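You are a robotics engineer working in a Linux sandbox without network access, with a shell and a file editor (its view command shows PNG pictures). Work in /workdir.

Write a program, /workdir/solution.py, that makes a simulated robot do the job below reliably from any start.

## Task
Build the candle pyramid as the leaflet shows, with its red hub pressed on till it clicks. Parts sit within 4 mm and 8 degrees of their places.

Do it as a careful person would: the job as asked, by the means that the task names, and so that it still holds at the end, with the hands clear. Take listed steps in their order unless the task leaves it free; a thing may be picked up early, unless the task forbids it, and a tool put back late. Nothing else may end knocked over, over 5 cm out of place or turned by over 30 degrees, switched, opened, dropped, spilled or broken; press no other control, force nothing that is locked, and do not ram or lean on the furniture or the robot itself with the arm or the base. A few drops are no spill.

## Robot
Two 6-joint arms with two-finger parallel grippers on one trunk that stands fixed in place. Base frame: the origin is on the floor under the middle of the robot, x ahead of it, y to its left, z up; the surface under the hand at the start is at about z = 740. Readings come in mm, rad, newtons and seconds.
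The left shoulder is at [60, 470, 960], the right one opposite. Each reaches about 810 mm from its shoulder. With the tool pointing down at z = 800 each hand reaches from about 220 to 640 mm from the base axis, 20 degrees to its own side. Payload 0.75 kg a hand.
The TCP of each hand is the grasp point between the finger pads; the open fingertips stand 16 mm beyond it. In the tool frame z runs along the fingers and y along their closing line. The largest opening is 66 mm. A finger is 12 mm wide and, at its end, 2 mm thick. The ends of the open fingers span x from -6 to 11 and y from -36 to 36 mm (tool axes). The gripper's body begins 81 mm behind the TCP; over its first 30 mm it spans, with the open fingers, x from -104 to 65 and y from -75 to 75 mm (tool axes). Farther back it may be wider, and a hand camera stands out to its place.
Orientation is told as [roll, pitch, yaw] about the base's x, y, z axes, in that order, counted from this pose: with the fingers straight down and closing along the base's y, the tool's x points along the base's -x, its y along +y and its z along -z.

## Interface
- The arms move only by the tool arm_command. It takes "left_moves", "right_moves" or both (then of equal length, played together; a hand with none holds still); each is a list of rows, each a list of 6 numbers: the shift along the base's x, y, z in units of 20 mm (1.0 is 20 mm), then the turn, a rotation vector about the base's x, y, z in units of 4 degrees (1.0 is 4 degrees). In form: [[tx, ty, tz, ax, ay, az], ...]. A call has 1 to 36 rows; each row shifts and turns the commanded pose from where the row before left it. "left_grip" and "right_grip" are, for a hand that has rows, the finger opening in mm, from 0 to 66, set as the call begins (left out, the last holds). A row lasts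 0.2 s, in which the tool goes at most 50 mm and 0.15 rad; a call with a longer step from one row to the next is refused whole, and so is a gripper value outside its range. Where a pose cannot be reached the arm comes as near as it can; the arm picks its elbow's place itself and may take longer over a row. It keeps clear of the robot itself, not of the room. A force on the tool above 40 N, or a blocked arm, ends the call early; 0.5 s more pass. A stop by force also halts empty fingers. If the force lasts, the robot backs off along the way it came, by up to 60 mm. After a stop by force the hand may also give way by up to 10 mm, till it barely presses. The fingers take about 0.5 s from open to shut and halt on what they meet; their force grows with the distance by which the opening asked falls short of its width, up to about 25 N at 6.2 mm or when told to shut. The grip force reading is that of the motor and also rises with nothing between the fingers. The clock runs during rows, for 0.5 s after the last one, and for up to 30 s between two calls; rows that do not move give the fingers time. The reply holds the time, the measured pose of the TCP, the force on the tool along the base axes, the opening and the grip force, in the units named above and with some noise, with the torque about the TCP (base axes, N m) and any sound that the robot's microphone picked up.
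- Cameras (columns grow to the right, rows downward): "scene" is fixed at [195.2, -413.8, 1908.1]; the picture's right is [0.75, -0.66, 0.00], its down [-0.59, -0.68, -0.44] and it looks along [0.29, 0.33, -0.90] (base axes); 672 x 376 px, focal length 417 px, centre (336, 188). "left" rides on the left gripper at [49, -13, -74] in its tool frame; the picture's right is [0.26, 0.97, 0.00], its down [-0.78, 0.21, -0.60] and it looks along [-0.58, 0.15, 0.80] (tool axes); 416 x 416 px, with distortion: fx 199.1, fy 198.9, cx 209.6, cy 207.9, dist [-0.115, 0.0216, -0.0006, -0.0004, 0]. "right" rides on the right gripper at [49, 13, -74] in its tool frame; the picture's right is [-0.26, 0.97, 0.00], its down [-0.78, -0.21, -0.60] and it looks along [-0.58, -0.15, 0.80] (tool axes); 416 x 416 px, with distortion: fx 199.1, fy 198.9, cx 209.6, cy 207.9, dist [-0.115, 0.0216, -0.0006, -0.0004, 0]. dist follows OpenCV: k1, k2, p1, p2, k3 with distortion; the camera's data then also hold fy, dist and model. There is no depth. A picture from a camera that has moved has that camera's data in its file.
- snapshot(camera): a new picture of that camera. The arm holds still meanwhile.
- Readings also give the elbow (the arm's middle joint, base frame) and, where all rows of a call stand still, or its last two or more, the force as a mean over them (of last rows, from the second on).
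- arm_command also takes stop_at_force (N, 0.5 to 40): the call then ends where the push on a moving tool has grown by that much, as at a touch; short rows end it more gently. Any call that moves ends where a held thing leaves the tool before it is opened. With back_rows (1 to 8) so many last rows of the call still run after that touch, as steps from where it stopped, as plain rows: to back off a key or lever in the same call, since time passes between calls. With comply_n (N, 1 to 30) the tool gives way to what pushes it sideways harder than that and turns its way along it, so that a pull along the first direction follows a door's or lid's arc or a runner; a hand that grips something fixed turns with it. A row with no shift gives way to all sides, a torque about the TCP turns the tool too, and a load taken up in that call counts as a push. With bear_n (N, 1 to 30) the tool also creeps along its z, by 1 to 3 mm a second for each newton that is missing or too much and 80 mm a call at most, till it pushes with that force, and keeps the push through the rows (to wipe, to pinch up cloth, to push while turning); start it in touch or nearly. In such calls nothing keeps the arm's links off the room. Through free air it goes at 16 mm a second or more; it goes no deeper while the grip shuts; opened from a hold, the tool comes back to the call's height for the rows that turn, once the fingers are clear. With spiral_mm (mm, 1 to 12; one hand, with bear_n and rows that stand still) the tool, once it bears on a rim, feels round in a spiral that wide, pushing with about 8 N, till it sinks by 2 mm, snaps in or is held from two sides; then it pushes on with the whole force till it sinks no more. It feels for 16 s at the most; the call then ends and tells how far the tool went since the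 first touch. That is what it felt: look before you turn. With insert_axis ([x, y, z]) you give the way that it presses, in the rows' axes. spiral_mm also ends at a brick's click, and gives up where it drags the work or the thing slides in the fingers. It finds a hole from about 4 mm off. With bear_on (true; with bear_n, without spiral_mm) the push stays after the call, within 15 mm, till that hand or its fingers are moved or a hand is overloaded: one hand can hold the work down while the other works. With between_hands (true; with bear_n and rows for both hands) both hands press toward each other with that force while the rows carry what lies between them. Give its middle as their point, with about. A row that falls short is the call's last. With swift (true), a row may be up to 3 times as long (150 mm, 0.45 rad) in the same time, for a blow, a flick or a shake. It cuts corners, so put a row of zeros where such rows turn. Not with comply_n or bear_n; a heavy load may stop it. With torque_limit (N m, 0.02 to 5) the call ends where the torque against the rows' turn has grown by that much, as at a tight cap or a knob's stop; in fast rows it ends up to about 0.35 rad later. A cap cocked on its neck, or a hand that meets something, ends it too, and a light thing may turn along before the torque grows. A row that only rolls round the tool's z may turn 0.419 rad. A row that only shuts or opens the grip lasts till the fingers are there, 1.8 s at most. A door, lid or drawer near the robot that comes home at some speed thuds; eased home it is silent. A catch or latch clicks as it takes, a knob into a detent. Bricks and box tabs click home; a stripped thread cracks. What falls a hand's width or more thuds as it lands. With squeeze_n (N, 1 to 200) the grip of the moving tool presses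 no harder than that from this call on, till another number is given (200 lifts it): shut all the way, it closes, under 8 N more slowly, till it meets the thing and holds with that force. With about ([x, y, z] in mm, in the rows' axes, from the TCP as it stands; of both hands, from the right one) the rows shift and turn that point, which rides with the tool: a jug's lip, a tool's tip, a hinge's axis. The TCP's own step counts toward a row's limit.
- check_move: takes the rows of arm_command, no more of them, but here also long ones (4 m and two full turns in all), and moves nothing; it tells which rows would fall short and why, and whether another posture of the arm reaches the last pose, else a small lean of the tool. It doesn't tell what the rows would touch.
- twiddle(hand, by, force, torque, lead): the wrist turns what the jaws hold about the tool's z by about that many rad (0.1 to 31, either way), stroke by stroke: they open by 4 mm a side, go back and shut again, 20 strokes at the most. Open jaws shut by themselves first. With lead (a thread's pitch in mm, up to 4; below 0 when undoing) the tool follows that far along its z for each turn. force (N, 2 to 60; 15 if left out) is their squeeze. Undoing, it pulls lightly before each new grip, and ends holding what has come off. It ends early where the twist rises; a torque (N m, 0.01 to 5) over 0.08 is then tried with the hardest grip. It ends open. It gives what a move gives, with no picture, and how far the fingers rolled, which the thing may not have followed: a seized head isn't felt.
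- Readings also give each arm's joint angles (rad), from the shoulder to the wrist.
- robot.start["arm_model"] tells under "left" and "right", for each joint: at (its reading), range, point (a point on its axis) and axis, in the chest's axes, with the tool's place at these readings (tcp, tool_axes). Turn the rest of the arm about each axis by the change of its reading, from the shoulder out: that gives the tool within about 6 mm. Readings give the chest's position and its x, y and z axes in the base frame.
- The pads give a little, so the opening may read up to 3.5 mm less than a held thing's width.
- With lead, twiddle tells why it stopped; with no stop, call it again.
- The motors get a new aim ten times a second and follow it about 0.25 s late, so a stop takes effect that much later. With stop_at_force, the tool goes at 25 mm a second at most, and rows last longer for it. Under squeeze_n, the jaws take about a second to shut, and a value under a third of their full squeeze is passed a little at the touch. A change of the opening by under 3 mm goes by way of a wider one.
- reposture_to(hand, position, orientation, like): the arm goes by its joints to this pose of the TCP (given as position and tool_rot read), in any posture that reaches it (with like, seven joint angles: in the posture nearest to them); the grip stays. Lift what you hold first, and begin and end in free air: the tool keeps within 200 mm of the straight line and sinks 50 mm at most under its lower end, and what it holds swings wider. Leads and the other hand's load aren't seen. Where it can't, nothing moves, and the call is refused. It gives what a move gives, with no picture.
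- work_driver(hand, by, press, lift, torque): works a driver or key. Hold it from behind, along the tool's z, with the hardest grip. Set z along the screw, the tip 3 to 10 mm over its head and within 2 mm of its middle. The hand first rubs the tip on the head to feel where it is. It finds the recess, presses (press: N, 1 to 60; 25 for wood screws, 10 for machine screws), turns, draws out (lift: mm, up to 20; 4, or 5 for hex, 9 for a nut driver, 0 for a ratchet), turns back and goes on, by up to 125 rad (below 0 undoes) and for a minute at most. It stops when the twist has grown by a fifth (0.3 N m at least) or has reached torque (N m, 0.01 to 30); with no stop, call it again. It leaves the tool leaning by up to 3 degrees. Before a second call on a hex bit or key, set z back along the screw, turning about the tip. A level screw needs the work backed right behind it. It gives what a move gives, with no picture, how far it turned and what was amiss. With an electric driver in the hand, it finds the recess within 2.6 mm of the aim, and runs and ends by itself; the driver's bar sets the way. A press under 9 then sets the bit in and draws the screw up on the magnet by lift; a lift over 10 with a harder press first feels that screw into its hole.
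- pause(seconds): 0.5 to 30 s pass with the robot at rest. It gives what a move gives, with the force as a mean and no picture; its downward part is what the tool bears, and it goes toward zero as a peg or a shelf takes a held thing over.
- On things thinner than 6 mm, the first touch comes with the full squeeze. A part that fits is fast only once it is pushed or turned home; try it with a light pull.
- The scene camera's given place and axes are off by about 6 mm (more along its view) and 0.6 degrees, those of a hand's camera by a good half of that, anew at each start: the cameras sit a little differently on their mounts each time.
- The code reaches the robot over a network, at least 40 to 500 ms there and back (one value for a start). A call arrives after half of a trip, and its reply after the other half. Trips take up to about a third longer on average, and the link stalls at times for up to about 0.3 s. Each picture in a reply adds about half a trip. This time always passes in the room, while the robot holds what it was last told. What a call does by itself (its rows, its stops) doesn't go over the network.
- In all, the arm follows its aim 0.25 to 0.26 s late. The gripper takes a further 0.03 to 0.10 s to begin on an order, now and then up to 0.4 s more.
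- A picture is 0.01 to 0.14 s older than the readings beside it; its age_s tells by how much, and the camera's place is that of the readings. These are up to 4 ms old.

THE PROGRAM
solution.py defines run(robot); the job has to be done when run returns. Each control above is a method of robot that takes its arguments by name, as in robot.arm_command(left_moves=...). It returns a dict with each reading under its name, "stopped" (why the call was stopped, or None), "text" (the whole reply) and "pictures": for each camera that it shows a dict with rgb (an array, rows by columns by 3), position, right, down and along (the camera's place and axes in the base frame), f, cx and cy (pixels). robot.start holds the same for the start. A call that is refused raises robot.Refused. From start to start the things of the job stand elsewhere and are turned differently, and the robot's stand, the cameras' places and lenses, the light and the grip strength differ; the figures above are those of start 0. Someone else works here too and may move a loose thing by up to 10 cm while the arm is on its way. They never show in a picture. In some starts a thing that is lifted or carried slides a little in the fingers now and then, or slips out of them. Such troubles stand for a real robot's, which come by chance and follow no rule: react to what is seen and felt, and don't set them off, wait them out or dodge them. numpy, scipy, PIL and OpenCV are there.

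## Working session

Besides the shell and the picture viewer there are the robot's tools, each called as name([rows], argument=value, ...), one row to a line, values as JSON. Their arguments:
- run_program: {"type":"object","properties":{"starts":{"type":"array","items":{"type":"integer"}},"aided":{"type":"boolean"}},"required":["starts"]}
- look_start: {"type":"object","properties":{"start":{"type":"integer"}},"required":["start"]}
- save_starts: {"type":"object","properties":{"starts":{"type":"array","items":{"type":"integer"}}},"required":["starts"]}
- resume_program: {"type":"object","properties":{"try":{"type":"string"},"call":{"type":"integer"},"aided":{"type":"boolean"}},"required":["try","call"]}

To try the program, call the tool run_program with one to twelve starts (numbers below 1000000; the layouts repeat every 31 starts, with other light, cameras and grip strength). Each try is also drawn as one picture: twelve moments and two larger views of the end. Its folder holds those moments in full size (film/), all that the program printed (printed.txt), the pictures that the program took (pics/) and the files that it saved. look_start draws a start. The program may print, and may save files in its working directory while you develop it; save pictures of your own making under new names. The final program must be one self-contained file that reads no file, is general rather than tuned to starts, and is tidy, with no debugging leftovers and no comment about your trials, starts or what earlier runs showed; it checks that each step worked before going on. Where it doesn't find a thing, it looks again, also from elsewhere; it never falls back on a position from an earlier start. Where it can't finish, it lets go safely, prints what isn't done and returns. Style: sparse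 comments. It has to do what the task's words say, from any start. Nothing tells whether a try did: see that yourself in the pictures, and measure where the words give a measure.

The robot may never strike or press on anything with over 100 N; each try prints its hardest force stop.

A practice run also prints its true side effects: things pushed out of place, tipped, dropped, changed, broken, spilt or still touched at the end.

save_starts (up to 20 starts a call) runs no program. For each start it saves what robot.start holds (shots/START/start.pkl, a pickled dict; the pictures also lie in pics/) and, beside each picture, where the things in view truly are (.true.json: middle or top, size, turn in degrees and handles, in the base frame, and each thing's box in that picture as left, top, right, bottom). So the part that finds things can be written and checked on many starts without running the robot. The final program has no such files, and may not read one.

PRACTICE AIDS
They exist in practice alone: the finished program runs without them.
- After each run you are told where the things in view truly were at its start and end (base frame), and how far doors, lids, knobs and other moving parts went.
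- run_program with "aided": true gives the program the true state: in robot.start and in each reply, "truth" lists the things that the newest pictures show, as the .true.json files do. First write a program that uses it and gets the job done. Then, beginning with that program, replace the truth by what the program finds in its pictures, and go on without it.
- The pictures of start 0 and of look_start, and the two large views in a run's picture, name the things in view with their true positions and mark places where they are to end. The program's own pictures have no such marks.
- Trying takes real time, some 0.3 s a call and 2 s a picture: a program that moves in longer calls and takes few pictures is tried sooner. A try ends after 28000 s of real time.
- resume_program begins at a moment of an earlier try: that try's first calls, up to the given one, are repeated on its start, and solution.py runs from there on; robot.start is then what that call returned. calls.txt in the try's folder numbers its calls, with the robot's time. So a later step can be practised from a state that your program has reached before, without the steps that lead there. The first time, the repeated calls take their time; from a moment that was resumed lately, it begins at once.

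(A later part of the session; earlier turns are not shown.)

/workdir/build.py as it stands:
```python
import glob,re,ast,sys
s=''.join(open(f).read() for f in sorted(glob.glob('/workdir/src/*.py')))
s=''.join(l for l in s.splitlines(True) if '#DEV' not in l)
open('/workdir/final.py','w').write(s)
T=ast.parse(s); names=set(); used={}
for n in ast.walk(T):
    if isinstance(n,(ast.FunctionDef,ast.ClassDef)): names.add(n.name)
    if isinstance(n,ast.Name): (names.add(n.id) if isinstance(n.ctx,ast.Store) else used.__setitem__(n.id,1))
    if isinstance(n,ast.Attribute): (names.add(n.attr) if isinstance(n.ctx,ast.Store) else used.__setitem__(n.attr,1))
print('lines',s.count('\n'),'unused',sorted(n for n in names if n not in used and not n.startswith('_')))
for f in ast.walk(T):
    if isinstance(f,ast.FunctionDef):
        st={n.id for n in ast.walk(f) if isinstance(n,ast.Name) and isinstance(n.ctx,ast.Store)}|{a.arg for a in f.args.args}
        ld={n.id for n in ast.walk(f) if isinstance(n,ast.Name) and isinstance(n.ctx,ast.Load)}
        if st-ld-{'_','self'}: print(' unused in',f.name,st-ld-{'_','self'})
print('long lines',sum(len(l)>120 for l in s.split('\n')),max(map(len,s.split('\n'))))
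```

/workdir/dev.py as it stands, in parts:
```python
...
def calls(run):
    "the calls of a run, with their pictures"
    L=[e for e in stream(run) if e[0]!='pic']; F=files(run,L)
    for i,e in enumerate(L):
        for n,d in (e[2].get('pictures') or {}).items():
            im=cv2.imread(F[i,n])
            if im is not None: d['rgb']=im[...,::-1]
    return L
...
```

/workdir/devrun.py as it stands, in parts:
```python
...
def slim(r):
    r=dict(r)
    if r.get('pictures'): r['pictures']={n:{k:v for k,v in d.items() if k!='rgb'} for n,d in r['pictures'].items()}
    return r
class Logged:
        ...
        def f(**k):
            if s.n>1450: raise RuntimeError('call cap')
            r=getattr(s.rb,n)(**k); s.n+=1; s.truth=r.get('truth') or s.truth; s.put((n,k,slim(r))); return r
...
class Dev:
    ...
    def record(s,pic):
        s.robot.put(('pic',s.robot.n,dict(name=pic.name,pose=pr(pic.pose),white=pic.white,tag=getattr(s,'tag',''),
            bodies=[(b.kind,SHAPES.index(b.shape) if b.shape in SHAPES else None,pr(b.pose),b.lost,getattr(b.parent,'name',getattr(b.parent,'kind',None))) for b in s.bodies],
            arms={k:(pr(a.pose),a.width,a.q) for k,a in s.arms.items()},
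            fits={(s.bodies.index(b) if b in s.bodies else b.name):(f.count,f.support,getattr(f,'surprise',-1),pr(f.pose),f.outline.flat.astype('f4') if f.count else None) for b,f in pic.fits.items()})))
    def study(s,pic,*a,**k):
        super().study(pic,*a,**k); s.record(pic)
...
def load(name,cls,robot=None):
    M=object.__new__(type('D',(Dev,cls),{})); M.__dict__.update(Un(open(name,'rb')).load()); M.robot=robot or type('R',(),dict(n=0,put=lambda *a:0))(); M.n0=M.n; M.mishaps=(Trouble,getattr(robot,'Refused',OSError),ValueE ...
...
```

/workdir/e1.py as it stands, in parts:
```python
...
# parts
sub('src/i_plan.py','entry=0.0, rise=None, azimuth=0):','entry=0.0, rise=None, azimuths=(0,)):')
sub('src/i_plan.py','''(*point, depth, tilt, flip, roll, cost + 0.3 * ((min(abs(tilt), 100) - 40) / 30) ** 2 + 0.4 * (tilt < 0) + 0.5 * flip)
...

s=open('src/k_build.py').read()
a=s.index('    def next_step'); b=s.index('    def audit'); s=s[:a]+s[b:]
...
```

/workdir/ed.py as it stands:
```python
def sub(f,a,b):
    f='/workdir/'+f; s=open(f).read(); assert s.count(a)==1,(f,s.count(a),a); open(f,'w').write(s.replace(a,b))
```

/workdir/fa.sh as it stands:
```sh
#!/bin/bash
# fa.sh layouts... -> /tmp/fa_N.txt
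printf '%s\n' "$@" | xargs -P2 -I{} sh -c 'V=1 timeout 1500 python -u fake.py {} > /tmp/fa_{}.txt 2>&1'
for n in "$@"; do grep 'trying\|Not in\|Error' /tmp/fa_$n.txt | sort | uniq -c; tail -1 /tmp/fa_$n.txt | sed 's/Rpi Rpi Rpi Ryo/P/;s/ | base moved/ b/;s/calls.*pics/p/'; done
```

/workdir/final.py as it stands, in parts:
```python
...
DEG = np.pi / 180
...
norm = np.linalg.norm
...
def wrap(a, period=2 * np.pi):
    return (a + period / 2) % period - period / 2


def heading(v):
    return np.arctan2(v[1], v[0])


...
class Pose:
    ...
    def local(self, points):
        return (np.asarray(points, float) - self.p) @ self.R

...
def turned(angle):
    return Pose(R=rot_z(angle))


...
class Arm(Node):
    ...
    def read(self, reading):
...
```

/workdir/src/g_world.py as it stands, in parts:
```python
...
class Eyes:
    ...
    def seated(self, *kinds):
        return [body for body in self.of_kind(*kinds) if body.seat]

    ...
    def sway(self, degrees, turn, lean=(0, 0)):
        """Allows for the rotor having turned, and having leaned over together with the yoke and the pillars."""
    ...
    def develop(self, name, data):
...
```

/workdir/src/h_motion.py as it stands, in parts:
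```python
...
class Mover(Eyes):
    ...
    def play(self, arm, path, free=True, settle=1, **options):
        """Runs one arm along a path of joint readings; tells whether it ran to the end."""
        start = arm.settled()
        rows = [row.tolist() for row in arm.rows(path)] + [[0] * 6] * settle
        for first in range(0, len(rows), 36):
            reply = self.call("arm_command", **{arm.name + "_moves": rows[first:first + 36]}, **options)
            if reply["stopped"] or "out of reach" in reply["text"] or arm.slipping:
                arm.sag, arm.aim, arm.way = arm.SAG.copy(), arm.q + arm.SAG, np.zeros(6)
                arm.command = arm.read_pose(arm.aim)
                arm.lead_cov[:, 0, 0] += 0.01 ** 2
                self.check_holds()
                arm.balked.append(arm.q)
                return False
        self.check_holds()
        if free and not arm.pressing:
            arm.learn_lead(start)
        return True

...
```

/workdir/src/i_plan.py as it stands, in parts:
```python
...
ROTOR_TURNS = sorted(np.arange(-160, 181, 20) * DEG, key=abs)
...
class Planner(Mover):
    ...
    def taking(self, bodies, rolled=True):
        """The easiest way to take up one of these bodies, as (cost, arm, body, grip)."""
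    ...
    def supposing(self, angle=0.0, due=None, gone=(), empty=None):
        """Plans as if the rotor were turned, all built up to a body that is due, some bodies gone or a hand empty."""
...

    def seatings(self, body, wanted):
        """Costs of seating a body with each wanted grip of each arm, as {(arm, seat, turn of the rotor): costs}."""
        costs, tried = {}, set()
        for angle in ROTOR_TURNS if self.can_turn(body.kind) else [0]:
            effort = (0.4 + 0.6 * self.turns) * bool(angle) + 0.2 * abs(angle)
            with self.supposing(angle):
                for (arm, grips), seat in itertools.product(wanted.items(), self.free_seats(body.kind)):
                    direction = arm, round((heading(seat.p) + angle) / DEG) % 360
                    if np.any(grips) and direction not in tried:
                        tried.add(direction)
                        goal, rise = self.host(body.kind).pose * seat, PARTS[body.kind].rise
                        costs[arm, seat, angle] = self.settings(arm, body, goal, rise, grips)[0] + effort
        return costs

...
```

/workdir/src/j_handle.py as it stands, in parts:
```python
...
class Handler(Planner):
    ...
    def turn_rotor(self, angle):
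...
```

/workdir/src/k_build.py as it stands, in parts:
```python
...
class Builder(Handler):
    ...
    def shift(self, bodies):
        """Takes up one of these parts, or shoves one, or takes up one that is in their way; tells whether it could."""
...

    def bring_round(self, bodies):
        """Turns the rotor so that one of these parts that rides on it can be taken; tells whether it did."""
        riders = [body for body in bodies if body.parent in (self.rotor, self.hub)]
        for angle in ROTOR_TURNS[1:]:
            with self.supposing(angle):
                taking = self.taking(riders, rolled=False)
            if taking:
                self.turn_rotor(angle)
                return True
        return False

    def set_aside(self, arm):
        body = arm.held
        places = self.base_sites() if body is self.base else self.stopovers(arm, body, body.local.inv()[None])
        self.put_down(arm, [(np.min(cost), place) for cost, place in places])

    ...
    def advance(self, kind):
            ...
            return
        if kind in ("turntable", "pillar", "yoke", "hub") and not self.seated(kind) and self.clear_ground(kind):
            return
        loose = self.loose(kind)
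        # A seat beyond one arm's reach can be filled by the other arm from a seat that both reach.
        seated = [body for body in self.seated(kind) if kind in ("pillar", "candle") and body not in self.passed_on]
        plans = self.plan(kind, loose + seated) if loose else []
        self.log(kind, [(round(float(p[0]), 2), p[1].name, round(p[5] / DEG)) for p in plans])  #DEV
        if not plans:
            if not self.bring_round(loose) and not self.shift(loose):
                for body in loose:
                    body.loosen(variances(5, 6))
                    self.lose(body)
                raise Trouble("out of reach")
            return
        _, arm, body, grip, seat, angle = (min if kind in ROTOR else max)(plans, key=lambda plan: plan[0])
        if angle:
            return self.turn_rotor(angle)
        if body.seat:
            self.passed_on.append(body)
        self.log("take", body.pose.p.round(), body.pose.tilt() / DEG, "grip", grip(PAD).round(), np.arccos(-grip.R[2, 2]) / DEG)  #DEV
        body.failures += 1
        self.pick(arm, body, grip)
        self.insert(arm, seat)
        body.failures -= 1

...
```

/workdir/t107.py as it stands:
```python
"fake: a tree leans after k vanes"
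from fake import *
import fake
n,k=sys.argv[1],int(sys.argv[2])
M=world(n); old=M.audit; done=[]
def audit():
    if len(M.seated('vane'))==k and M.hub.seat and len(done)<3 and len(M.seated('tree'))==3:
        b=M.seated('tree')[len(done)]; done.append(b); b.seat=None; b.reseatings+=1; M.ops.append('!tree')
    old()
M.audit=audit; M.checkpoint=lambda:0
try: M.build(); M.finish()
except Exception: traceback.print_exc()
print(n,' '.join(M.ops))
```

```bash
cd /workdir && python - <<'E'
from ed import sub
sub('src/k_build.py','''        if angle:
            return self.turn_rotor(angle)
        if body.seat:''','''        if angle and not body.parent:
            return self.turn_rotor(angle)
        if body.seat:''')
E
(timeout 250 python t107.py 1 3 2>&1 | uniq -c | tail -12) & (timeout 250 python t107.py 9 2 2>&1 | uniq -c| tail -12); wait; for r in 389 391 396; do echo == $r; grep -B4 -A9 "vane: out of reach" runs/037_start$r/out.txt | cut -c1-170 | head -40; done
```

```text
      1 Not in place: 1 x tree, 4 x vane
      1 9 Rva down Lva* down Rtu Ltr Ltr T80 Ltr Rpi Rpi Rpi Ryo Lca Rca Lca Lca Rhu Lva Lva !tree T-100 T-20 Ltr !tree T-20 T40 T-40 T40 T-40 T40 T-40 T40 T-40 T40 T-40 T40 T-40 T40 T-40 T40 T-40
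      1 Not in place: 1 x tree, 3 x vane
      1 1 Rba down Lva down Rtu Ltr Rtr T60 Ltr Rva down Rpi Rpi Rpi Ryo Rca Lca Lca Rhu Rva Lva T20 Lva !tree Rtr !tree T-100 Rtr !tree T100 T20 T-20 T20 T-20 T20 T-20 T20 T-20 T20 T-20 T20 T-20 T20 T-20 T20 T-20
== 389
717 over [-1.7 -1.2 22. ] tilt [ 0.  -0.5] yaw 0.4 sig 0.3 Fz -1.4 /87,tu11/100,va77/97,va88/95,ba43/86,hu103/98 R:yo127/92,tu69/55,va85/97,ba118/93,va80/92,va57/100,hu76
726 pushed [ 0.4 -0.4 17. ] tilt [ 5.9 -1.4] yaw -0.2 sig 1.5 Fz 5.5 /83,tu11/100,va83/98,va84/90,ba42/95,hu113/95 R:yo131/93,tu72/62,va79/97,ba120/88,va70/97,va57/100,hu
728 retraced vane turntable [0. 0. 0. 0. 0. 0.] 75 0.04 1.01
729 over [ 9.5 -3.5 20.7] tilt [ 7.4 -1.6] yaw -0.5 sig 0.3 Fz -4.8 /26,tu11/90,va107/99,va74/94,ba45/93,hu113/93 R:yo131/93,tu84/65,va76/98,ba116/87,va76/98,va58/100,hu7
vane: out of reach; trying again
== checkpoint 732 t=1267 cpu 46
732 put down vane 5.92 [374. 392. 756.] 36.0
== checkpoint 743 t=1292 cpu 47
743 vane [(7.14, 'left', 20), (7.89, 'left', -20)]
749 turned right 20.0 [-0.02  0.59 -0.06  2.38 -1.3  13.44]
== checkpoint 749 t=1314 cpu 48
749 vane []
760 at grip [-0.45  0.71  0.78  0.43  0.27 -0.14]
762 closed 8.7 [-0.84  0.6   0.27 -0.01  0.37  0.34]
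--
936 far [-0.4  1.9 39.2] tilt [ 2.1 -0.6] yaw 0.3 sig 0.3 Fz -3.8 ,va124/96,tu16/100,va87/93,va73/95,va105/95,b R:va133/97,yo79/93,va88/92,tu29/82,va101/99,ba56/94,va44/9
941 over [-0.4 -0.  24.5] tilt [ 0.6 -0.4] yaw 0.0 sig 0.2 Fz 2.9 ,va124/99,tu17/100,va102/92,va66/95,va104/95, R:va133/99,yo85/96,va87/90,tu30/83,va92/97,ba56/96,va27/96
948 pushed [ 0.7 -1.1 16.7] tilt [ 9.1 -0.3] yaw 1.8 sig 1.9 Fz 6.0 98,yo72/88,tu19/100,va112/87,va57/92,va112/93 R:va133/98,yo84/94,va89/91,tu33/75,va76/96,ba55/94,va15/
951 over [-3.  -2.8 21.5] tilt [ 8.7 -1.1] yaw 1.4 sig 0.3 Fz -4.6 ,va117/61,va92/86,tu16/87,va65/87,va114/93,ba R:va125/99,yo83/95,va87/87,tu32/78,va77/96,ba52/94,va17/8
vane: out of reach; trying again
== checkpoint 955 t=1709 cpu 65
955 put down vane 4.93 [432. 388. 756.] 36.0
== checkpoint 964 t=1728 cpu 66
964 vane [(5.81, 'left', 0)]
964 take [435. 388. 756.] 37.29 grip [21.  0.  5.] 30.0
970 at grip [-0.4   0.24 -0.18  0.39 -0.26  0.6 ]
972 closed 8.0 [-1.72  0.27 -0.71  0.47 -0.11  0.4 ]
974 lifted 8.0 [-0.44 -0.46 -1.    0.72  0.59  0.31]
978 far [ 1.9  8.3 29.9] tilt [-0.4 -0.3] yaw -0.0 sig 0.3 Fz -5.3 ,va119/96,tu18/100,va93/93,va105/92,va66/89,b R:va123/97,yo76/88,tu88/68,va61/98,va100/99,ba103/86,va39
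== 391
803 far [-2.7  0.5 36.7] tilt [ 1.3 -0.8] yaw -1.0 sig 0.3 Fz 1.6 99,yo76/92,tu10/100,va96/90,va103/81,va92/91, R:va114/100,tu22/95,yo74/95,va99/98,va97/94,va89/94,va77/9
808 over [-0.2 -1.  22.2] tilt [ 0.5 -0.2] yaw -0.3 sig 0.2 Fz -1.3 100,yo102/96,tu8/87,va70/94,va79/72,va20/90,b R:va115/96,tu23/86,yo77/93,va101/99,va97/88,va89/97,va77
814 pushed [ 2.8  0.2 16.1] tilt [17.1  0.8] yaw 0.6 sig 0.3 Fz 5.8 ,yo146/81,va104/96,va52/73,ba32/90,va9/100,hu R:va106/99,tu23/100,va105/100,yo90/96,va97/95,va83/96,va
817 over [ 5.4  0.9 16.8] tilt [18.2  0.4] yaw 0.8 sig 0.3 Fz -4.0 3,yo150/81,va102/97,va48/89,ba38/92,va8/100,h R:va100/99,tu24/100,va105/100,yo95/96,va97/100,va83/98,va
vane: out of reach; trying again
== checkpoint 820 t=1206 cpu 47
820 put down vane 2.18 [361. 421. 756.] 36.0
== checkpoint 830 t=1226 cpu 48
830 vane [(2.24, 'left', 0)]
830 take [362. 421. 755.] 35.52 grip [3. 0. 5.] 30.0
837 at grip [-0.61 -0.31 -0.69 -0.38  0.42  0.27]
839 closed 8.4 [-0.06 -0.26 -0.31 -0.37  0.31  0.27]
841 lifted 8.4 [-0.12 -0.06  0.23  0.73  0.12 -0.2 ]
846 far [-0.6 15.6 38.4] tilt [4.5 0.9] yaw -1.6 sig 0.6 Fz -2.1 ,va101/100,va50/98,va112/98,va107/90,va71/95, R:yo87/94,va56/92,va108/98,tu36/80,va97/98,va67/97,va54/94,
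== 396
740 retraced vane vane [ 4.49  0.   -1.89  0.   30.    0.  ] 71 0.48 0.91
741 pushed [ 3.4  0.7 17.2] tilt [33.5 -4.2] yaw -1.9 sig 0.6 Fz 8.3 60/85,va93/97,va83/93,va94/94,ba21/80,hu91/98 L:yo70/98,tu19/100,va130/98,va80/96,va96/96,va40/95,ba4
743 retraced vane turntable [0. 0. 0. 0. 0. 0.] 92 0.33 1.0
744 over [-2.1  3.3 23.4] tilt [32.9 -3.6] yaw -2.3 sig 0.4 Fz -3.8 88/97,va73/95,va55/92,va96/91,ba22/77,hu82/97 L:yo67/98,tu21/100,va125/99,va75/97,va88/98,va55/100,ba4
vane: out of reach; trying again
== checkpoint 747 t=1276 cpu 47
747 put down vane 1.82 [ 239. -303.  756.] 36.0
== checkpoint 755 t=1291 cpu 48
755 vane [(3.17, 'right', 0), (4.85, 'right', 20), (3.5, 'right', 0)]
755 take [ 241. -302.  756.] 37.12 grip [3. 0. 5.] 30.0
761 at grip [-1.13  0.71 -0.56 -0.33  0.42  0.68]
765 closed 7.8 [-0.08  0.07 -1.94  0.04  0.71 -0.01]
767 lifted 7.8 [ 0.33 -0.16 -0.16  0.01 -0.17  0.27]
772 far [ 1.8  0.6 30.7] tilt [-0.9  0.4] yaw 0.4 sig 0.5 Fz -1.7 58/84,va90/98,va70/97,va96/89,ba21/80,hu81/96 L:yo78/96,tu20/95,va119/97,va81/95,va57/89,va95/97,ba43/86
```

```bash
cd /workdir && python - <<'E'
from ed import sub
s=open('src/k_build.py').read()
a=s.index('    def bring_round'); b=s.index('    def set_aside')
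open('src/k_build.py','w').write(s[:a]+s[b:])
sub('src/k_build.py','''        if not plans:
            if not self.bring_round(loose) and not self.shift(loose):''','''        if not plans:
            angle = self.turn_to_take([body for body in loose if body.parent in (self.rotor, self.hub)])
            if angle:
                self.turn_rotor(angle)
            elif not self.shift(loose):''')
sub('src/i_plan.py','''    def seatings(self, body, wanted):''','''    def turn_to_take(self, riders):
        """The least turn of the rotor after which one of these parts on it can be taken."""
        for angle in ROTOR_TURNS:
            with self.supposing(angle):
                if self.taking(riders, rolled=False):
                    return angle
        return None

    def seatings(self, body, wanted):''')
E
python build.py; (timeout 250 python t107.py 1 3 2>&1 | uniq -c | tail -12) & (timeout 250 python t107.py 9 2 2>&1 | uniq -c| tail -12); wait; (timeout 250 python t107.py 12 6 2>&1 | uniq -c | tail -12) & (timeout 250 python t107.py 20 1 2>&1 | uniq -c| tail -12); wait
```

```text
lines 2779 unused ['run']
long lines 0 120
      1 vane: no free way; trying again
      1 The pyramid is built.
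      1 1 Rba down Lva down Rtu Ltr Rtr T60 Ltr Rva down Rpi Rpi Rpi Ryo Rca Lca Lca Rhu Rva Lva T20 Lva !tree Rtr !tree T-100 Rtr !tree T100 Rtr T-20 Lva down T80 T80 Lva Lva down T60 Lva Lva down T120 Lva
      1 tree: no free way; trying again
      1 The pyramid is built.
      1 9 Rva down Lva* down Rtu Ltr Ltr T80 Ltr Rpi Rpi Rpi Ryo Lca Rca Lca Lca Rhu Lva Lva !tree T-100 Ltr !tree Rtr down down Rtr down T80 Ltr !tree Rtr Lva Rva T20 Lva T-40 Lva
      1 tree: the place is out of reach; trying again
      3 tree: the rotor is out of reach; trying again
      1 vane: the rotor is out of reach; trying again
      1 The pyramid is built.
      1 20 Rba down Rtu Rtr Ltr T40 Ltr Rpi Rpi Rpi Ryo Lca Lca Rca Lca Rhu Lva !tree Rtr !tree T20 Rtr !tree Ltr T120 T40 down T60 T60 Ltr T20 Lva T-20 Lva T-80 Lva T60 Lva T60 Lva
      1 tree: no free way; trying again
      1 The pyramid is built.
      1 12 Rva down Rba down Rtu Ltr Rtr Ltr Rpi Rpi Rpi Ryo Rca Lca Lca Rhu Rva T-20 Lva T-60 Lva T-40 Lva Lva down T-140 T20 Lva Lva down T-60 Lva !tree T-20 Rtr down Rtr down T-40 Rtr !tree T120 Rtr !tree T120 T120 Rtr
```

```bash
cd /workdir && grep "doubt\|sits badly\| lost \|sixths" runs/037_*/out.txt | cut -d/ -f2- | cut -c1-150; grep -h " turned " runs/037_start383/out.txt runs/034_start336/out.txt; sed -n 132,150p dev.py; cat > t108.py <<'E'
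"replay the twist of 037_383"
from devrun import *
M=load('runs/037_start383/ck_228.pkl',Builder); C=calls('037_start383')
class R:
    n=0
    def put(s,x): pass
M.robot=R()
for i in range(229,246):
    name,k,r=C[i]
    if name=='arm_command':
        for a in M.arms.values(): a.read(r)
    else:
        if i==239: M.rotor.local=turned(40*DEG)*M.rotor.local; M.sway(1,5)
        pic=M.develop(k['camera'],r['pictures'][k['camera']]); M.study(pic,None if i>=239 else [M.rotor])
        print(i,round(heading(M.rotor.local.R[:,0])/DEG,1),[(round(wrap(heading(b.local.p)-heading(b.seat.p))/DEG),round(float(norm(b.local.p[:2])-34),1)) for b in M.seated('tree')],[(b.kind,f.count,round(f.support,2),round(getattr(f,'surprise',-1))) for b,f in pic.fits.items() if getattr(b,'kind','') in('tree','turntable')])
E
python t108.py 2>&1 | sed 's/np.float64//g' | tail
```

```text
037_start376/out.txt:109 lost vane [ 326. -412.  756.]
037_start376/out.txt:793 sixths [1.54, 0.61, 0.96, 0.68, 1.2, 0.7]
037_start383/out.txt:83 lost vane [635. -31. 755.]
037_start383/out.txt:517 lost candle [269. 282. 745.]
037_start388/out.txt:561 lost candle [252. 259. 745.]
037_start388/out.txt:607 lost candle [251. 263. 757.]
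037_start388/out.txt:614 lost candle [252. 263. 758.]
037_start388/out.txt:620 lost candle [252. 264. 756.]
037_start388/out.txt:626 lost candle [252. 264. 756.]
037_start388/out.txt:632 lost candle [251. 263. 757.]
037_start388/out.txt:638 lost candle [252. 263. 757.]
037_start388/out.txt:644 lost candle [252. 263. 759.]
037_start396/out.txt:543 lost hub [ 473. -485.  740.]
037_start396/out.txt:599 lost vane [446. 510. 740.]
037_start401/out.txt:73 lost vane [516. 179. 756.]
037_start401/out.txt:887 sixths [1.55, 0.94, 0.62, 0.67, 0.92, 1.05]
037_start402/out.txt:552 lost candle [216. 410. 744.]
037_start402/out.txt:804 sixths [1.47, 0.59, 0.59, 1.29, 0.62, 0.84]
228 turned right 60.0 [ 0.16  0.22  0.05  0.18  0.16 41.98]
239 turned right 40.0 [-0.36 -0.03  0.1  -1.92 -1.23 44.8 ]
628 turned left -40.0 [  0.66   0.47  -0.06   0.14   1.65 -36.79]
701 turned left -60.0 [ -0.08   0.8   -0.15  -2.7    1.48 -55.35]
def calls(run):
    "the calls of a run, with their pictures"
    L=[e for e in stream(run) if e[0]!='pic']; F=files(run,L)
    for i,e in enumerate(L):
        for n,d in (e[2].get('pictures') or {}).items():
            im=cv2.imread(F[i,n])
            if im is not None: d['rgb']=im[...,::-1]
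    return L
def pics(run,want=None):
    "pictures of a run with the estimate of their time"
    S=stream(run); L=[e for e in S if e[0]!='pic']; out={}; F=files(run,L)
    for _,i,r in (e for e in S if e[0]=='pic'):
        if (i,r['name']) not in F or want is not None and not want(i,r): continue
        out[i,r['name']]=r
    P=[]
    for (i,n),r in out.items():
        p=Picture(n,dict(L[i][2]['pictures'][n],rgb=cv2.imread(F[i,n])[...,::-1]))
        p.i=i; p.pose=Pose(*r['pose']); p.white=r['white']; p.r=r; p.tag=r['tag']; p.truth=L[i][2].get('truth')
        p.bodies=[(k,None if s is None else SHAPES[s],Pose(*x),lost,par) for k,s,x,lost,par in r['bodies']]
230 104.8 [(1, -0.2), (0, -0.7)] [('turntable', 328, (0.81), 2)]
232 104.8 [(1, -0.2), (0, -0.7)] [('turntable', 340, (0.75), 1)]
239 142.0 [(2, 0.0), (0, -0.5)] [('turntable', 334, (0.77), 7), ('tree', 68, (0.93), 81), ('tree', 63, (0.97), 1)]
241 142.0 [(2, 0.0), (0, -0.5)] [('tree', 97, (0.97), 5), ('turntable', 0, 0.0, -1)]
243 142.0 [(2, 0.0), (0, -0.5)] [('tree', 124, (0.85), 2), ('turntable', 0, 0.0, -1)]
245 142.0 [(2, 0.0), (0, -0.5)] [('tree', 141, (0.76), 1), ('turntable', 0, 0.0, -1)]
```

```bash
cd /workdir && cat > ends.py <<'E'
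"last close pictures of the wheel in unlogged runs: prefix"
import sys,glob,cv2,numpy as np,os
ims=[]
for d in sorted(glob.glob(f'runs/{sys.argv[1]}_*')):
    ps=sorted(glob.glob(d+'/pics/*.png'),key=lambda p:int(os.path.basename(p).split('_')[0]))
    for p in (ps[-4],ps[-1]):
        im=cv2.resize(cv2.imread(p)[:300,58:358],(260,260),interpolation=cv2.INTER_AREA); cv2.putText(im,d[-3:],(2,14),0,.55,(0,255,255),2); ims.append(im)
while len(ims)%6: ims.append(ims[0]*0)
cv2.imwrite('v/a.png',np.vstack([np.hstack(ims[i:i+6]) for i in range(0,len(ims),6)]))
E
python ends.py 038; cat endp.py
```

```text
"endp.py prefix start:x,y ...: the last hand pictures that frame the hub, turned upright"
import sys,glob,cv2,numpy as np,os,json
ims=[]
for a in sys.argv[2:]:
    s,xy=a.split(':'); P=np.array([*map(float,xy.split(',')),975.])
    d=f'/workdir/runs/{sys.argv[1]}_start{s}'
    ps=sorted(glob.glob(d+'/pics/*t.png'),key=lambda p:int(os.path.basename(p).split('_')[0]))[-4:]
    for p in ps:
        j=json.load(open(p[:-3]+'json')); C=np.array(j['position']); R=np.array([j['right'],j['down'],j['along']])
        z=P-C; D=np.linalg.norm(z); z/=D; x=np.cross(z,[0,0,1]); x/=np.linalg.norm(x); y=np.cross(z,x)
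        u,v=np.meshgrid(np.arange(400)-200,np.arange(200)-90); ray=(z*D+u[...,None]*x*0.55+v[...,None]*y*0.55)@R.T
        f=ray[...,:2]/np.maximum(ray[...,2:],1); r2=(f**2).sum(-1,keepdims=True); k=j['dist']; f=f*(1+k[0]*r2+k[1]*r2*r2)*j['f']+[j['cx'],j['cy']]
        im=cv2.remap(cv2.imread(p),f.astype(np.float32),None,cv2.INTER_CUBIC); cv2.putText(im,s+' '+os.path.basename(p)[:-4],(2,14),0,.5,(0,255,255),1); ims.append(im)
cv2.imwrite('/workdir/v/a.png',np.vstack([np.hstack(ims[i:i+4]) for i in range(0,len(ims),4)]))
```

View /workdir/v/a.png

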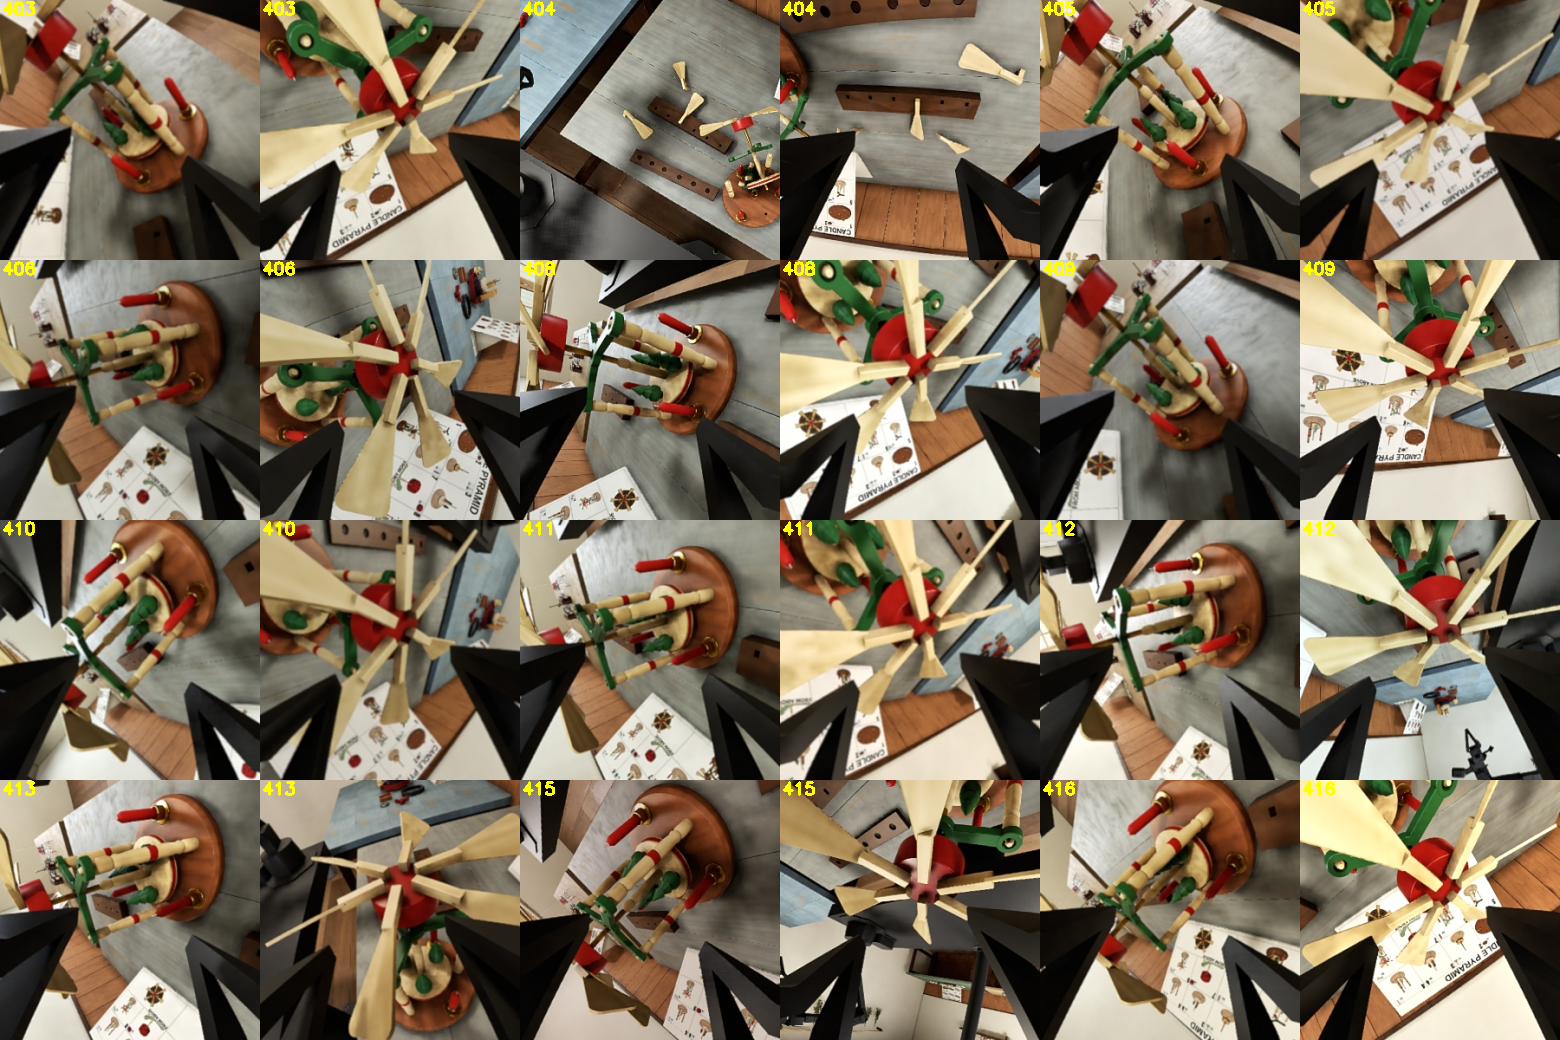

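```bash
cd /workdir && ./fa.sh 7 11 | cut -c1-200 && python build.py && cp final.py solution.py && cp final.py final_039.py && rm -rf src_039 && cp -r src src_039 && python -c "import solution"
```

```text
7 Rva HAND down Lva* down Rva* down Rtu Rtr Ltr T100 Ltr P Lca Lca Rca Rhu Rva Rva Lva Lva down Rva Lva down Rva Lva down T-60 Rva b 0 p 303 t 1157 cpu 42
11 Lva down SHOVEl Rva down Rtu Rtr Ltr T80 Ltr P Rca Lca Lca Rhu Lva Rva Lva T40 Lva T60 Lva Lva down T-160 T-60 Lva b 0 p 289 t 1100 cpu 23
lines 2779 unused ['run']
long lines 0 120
```

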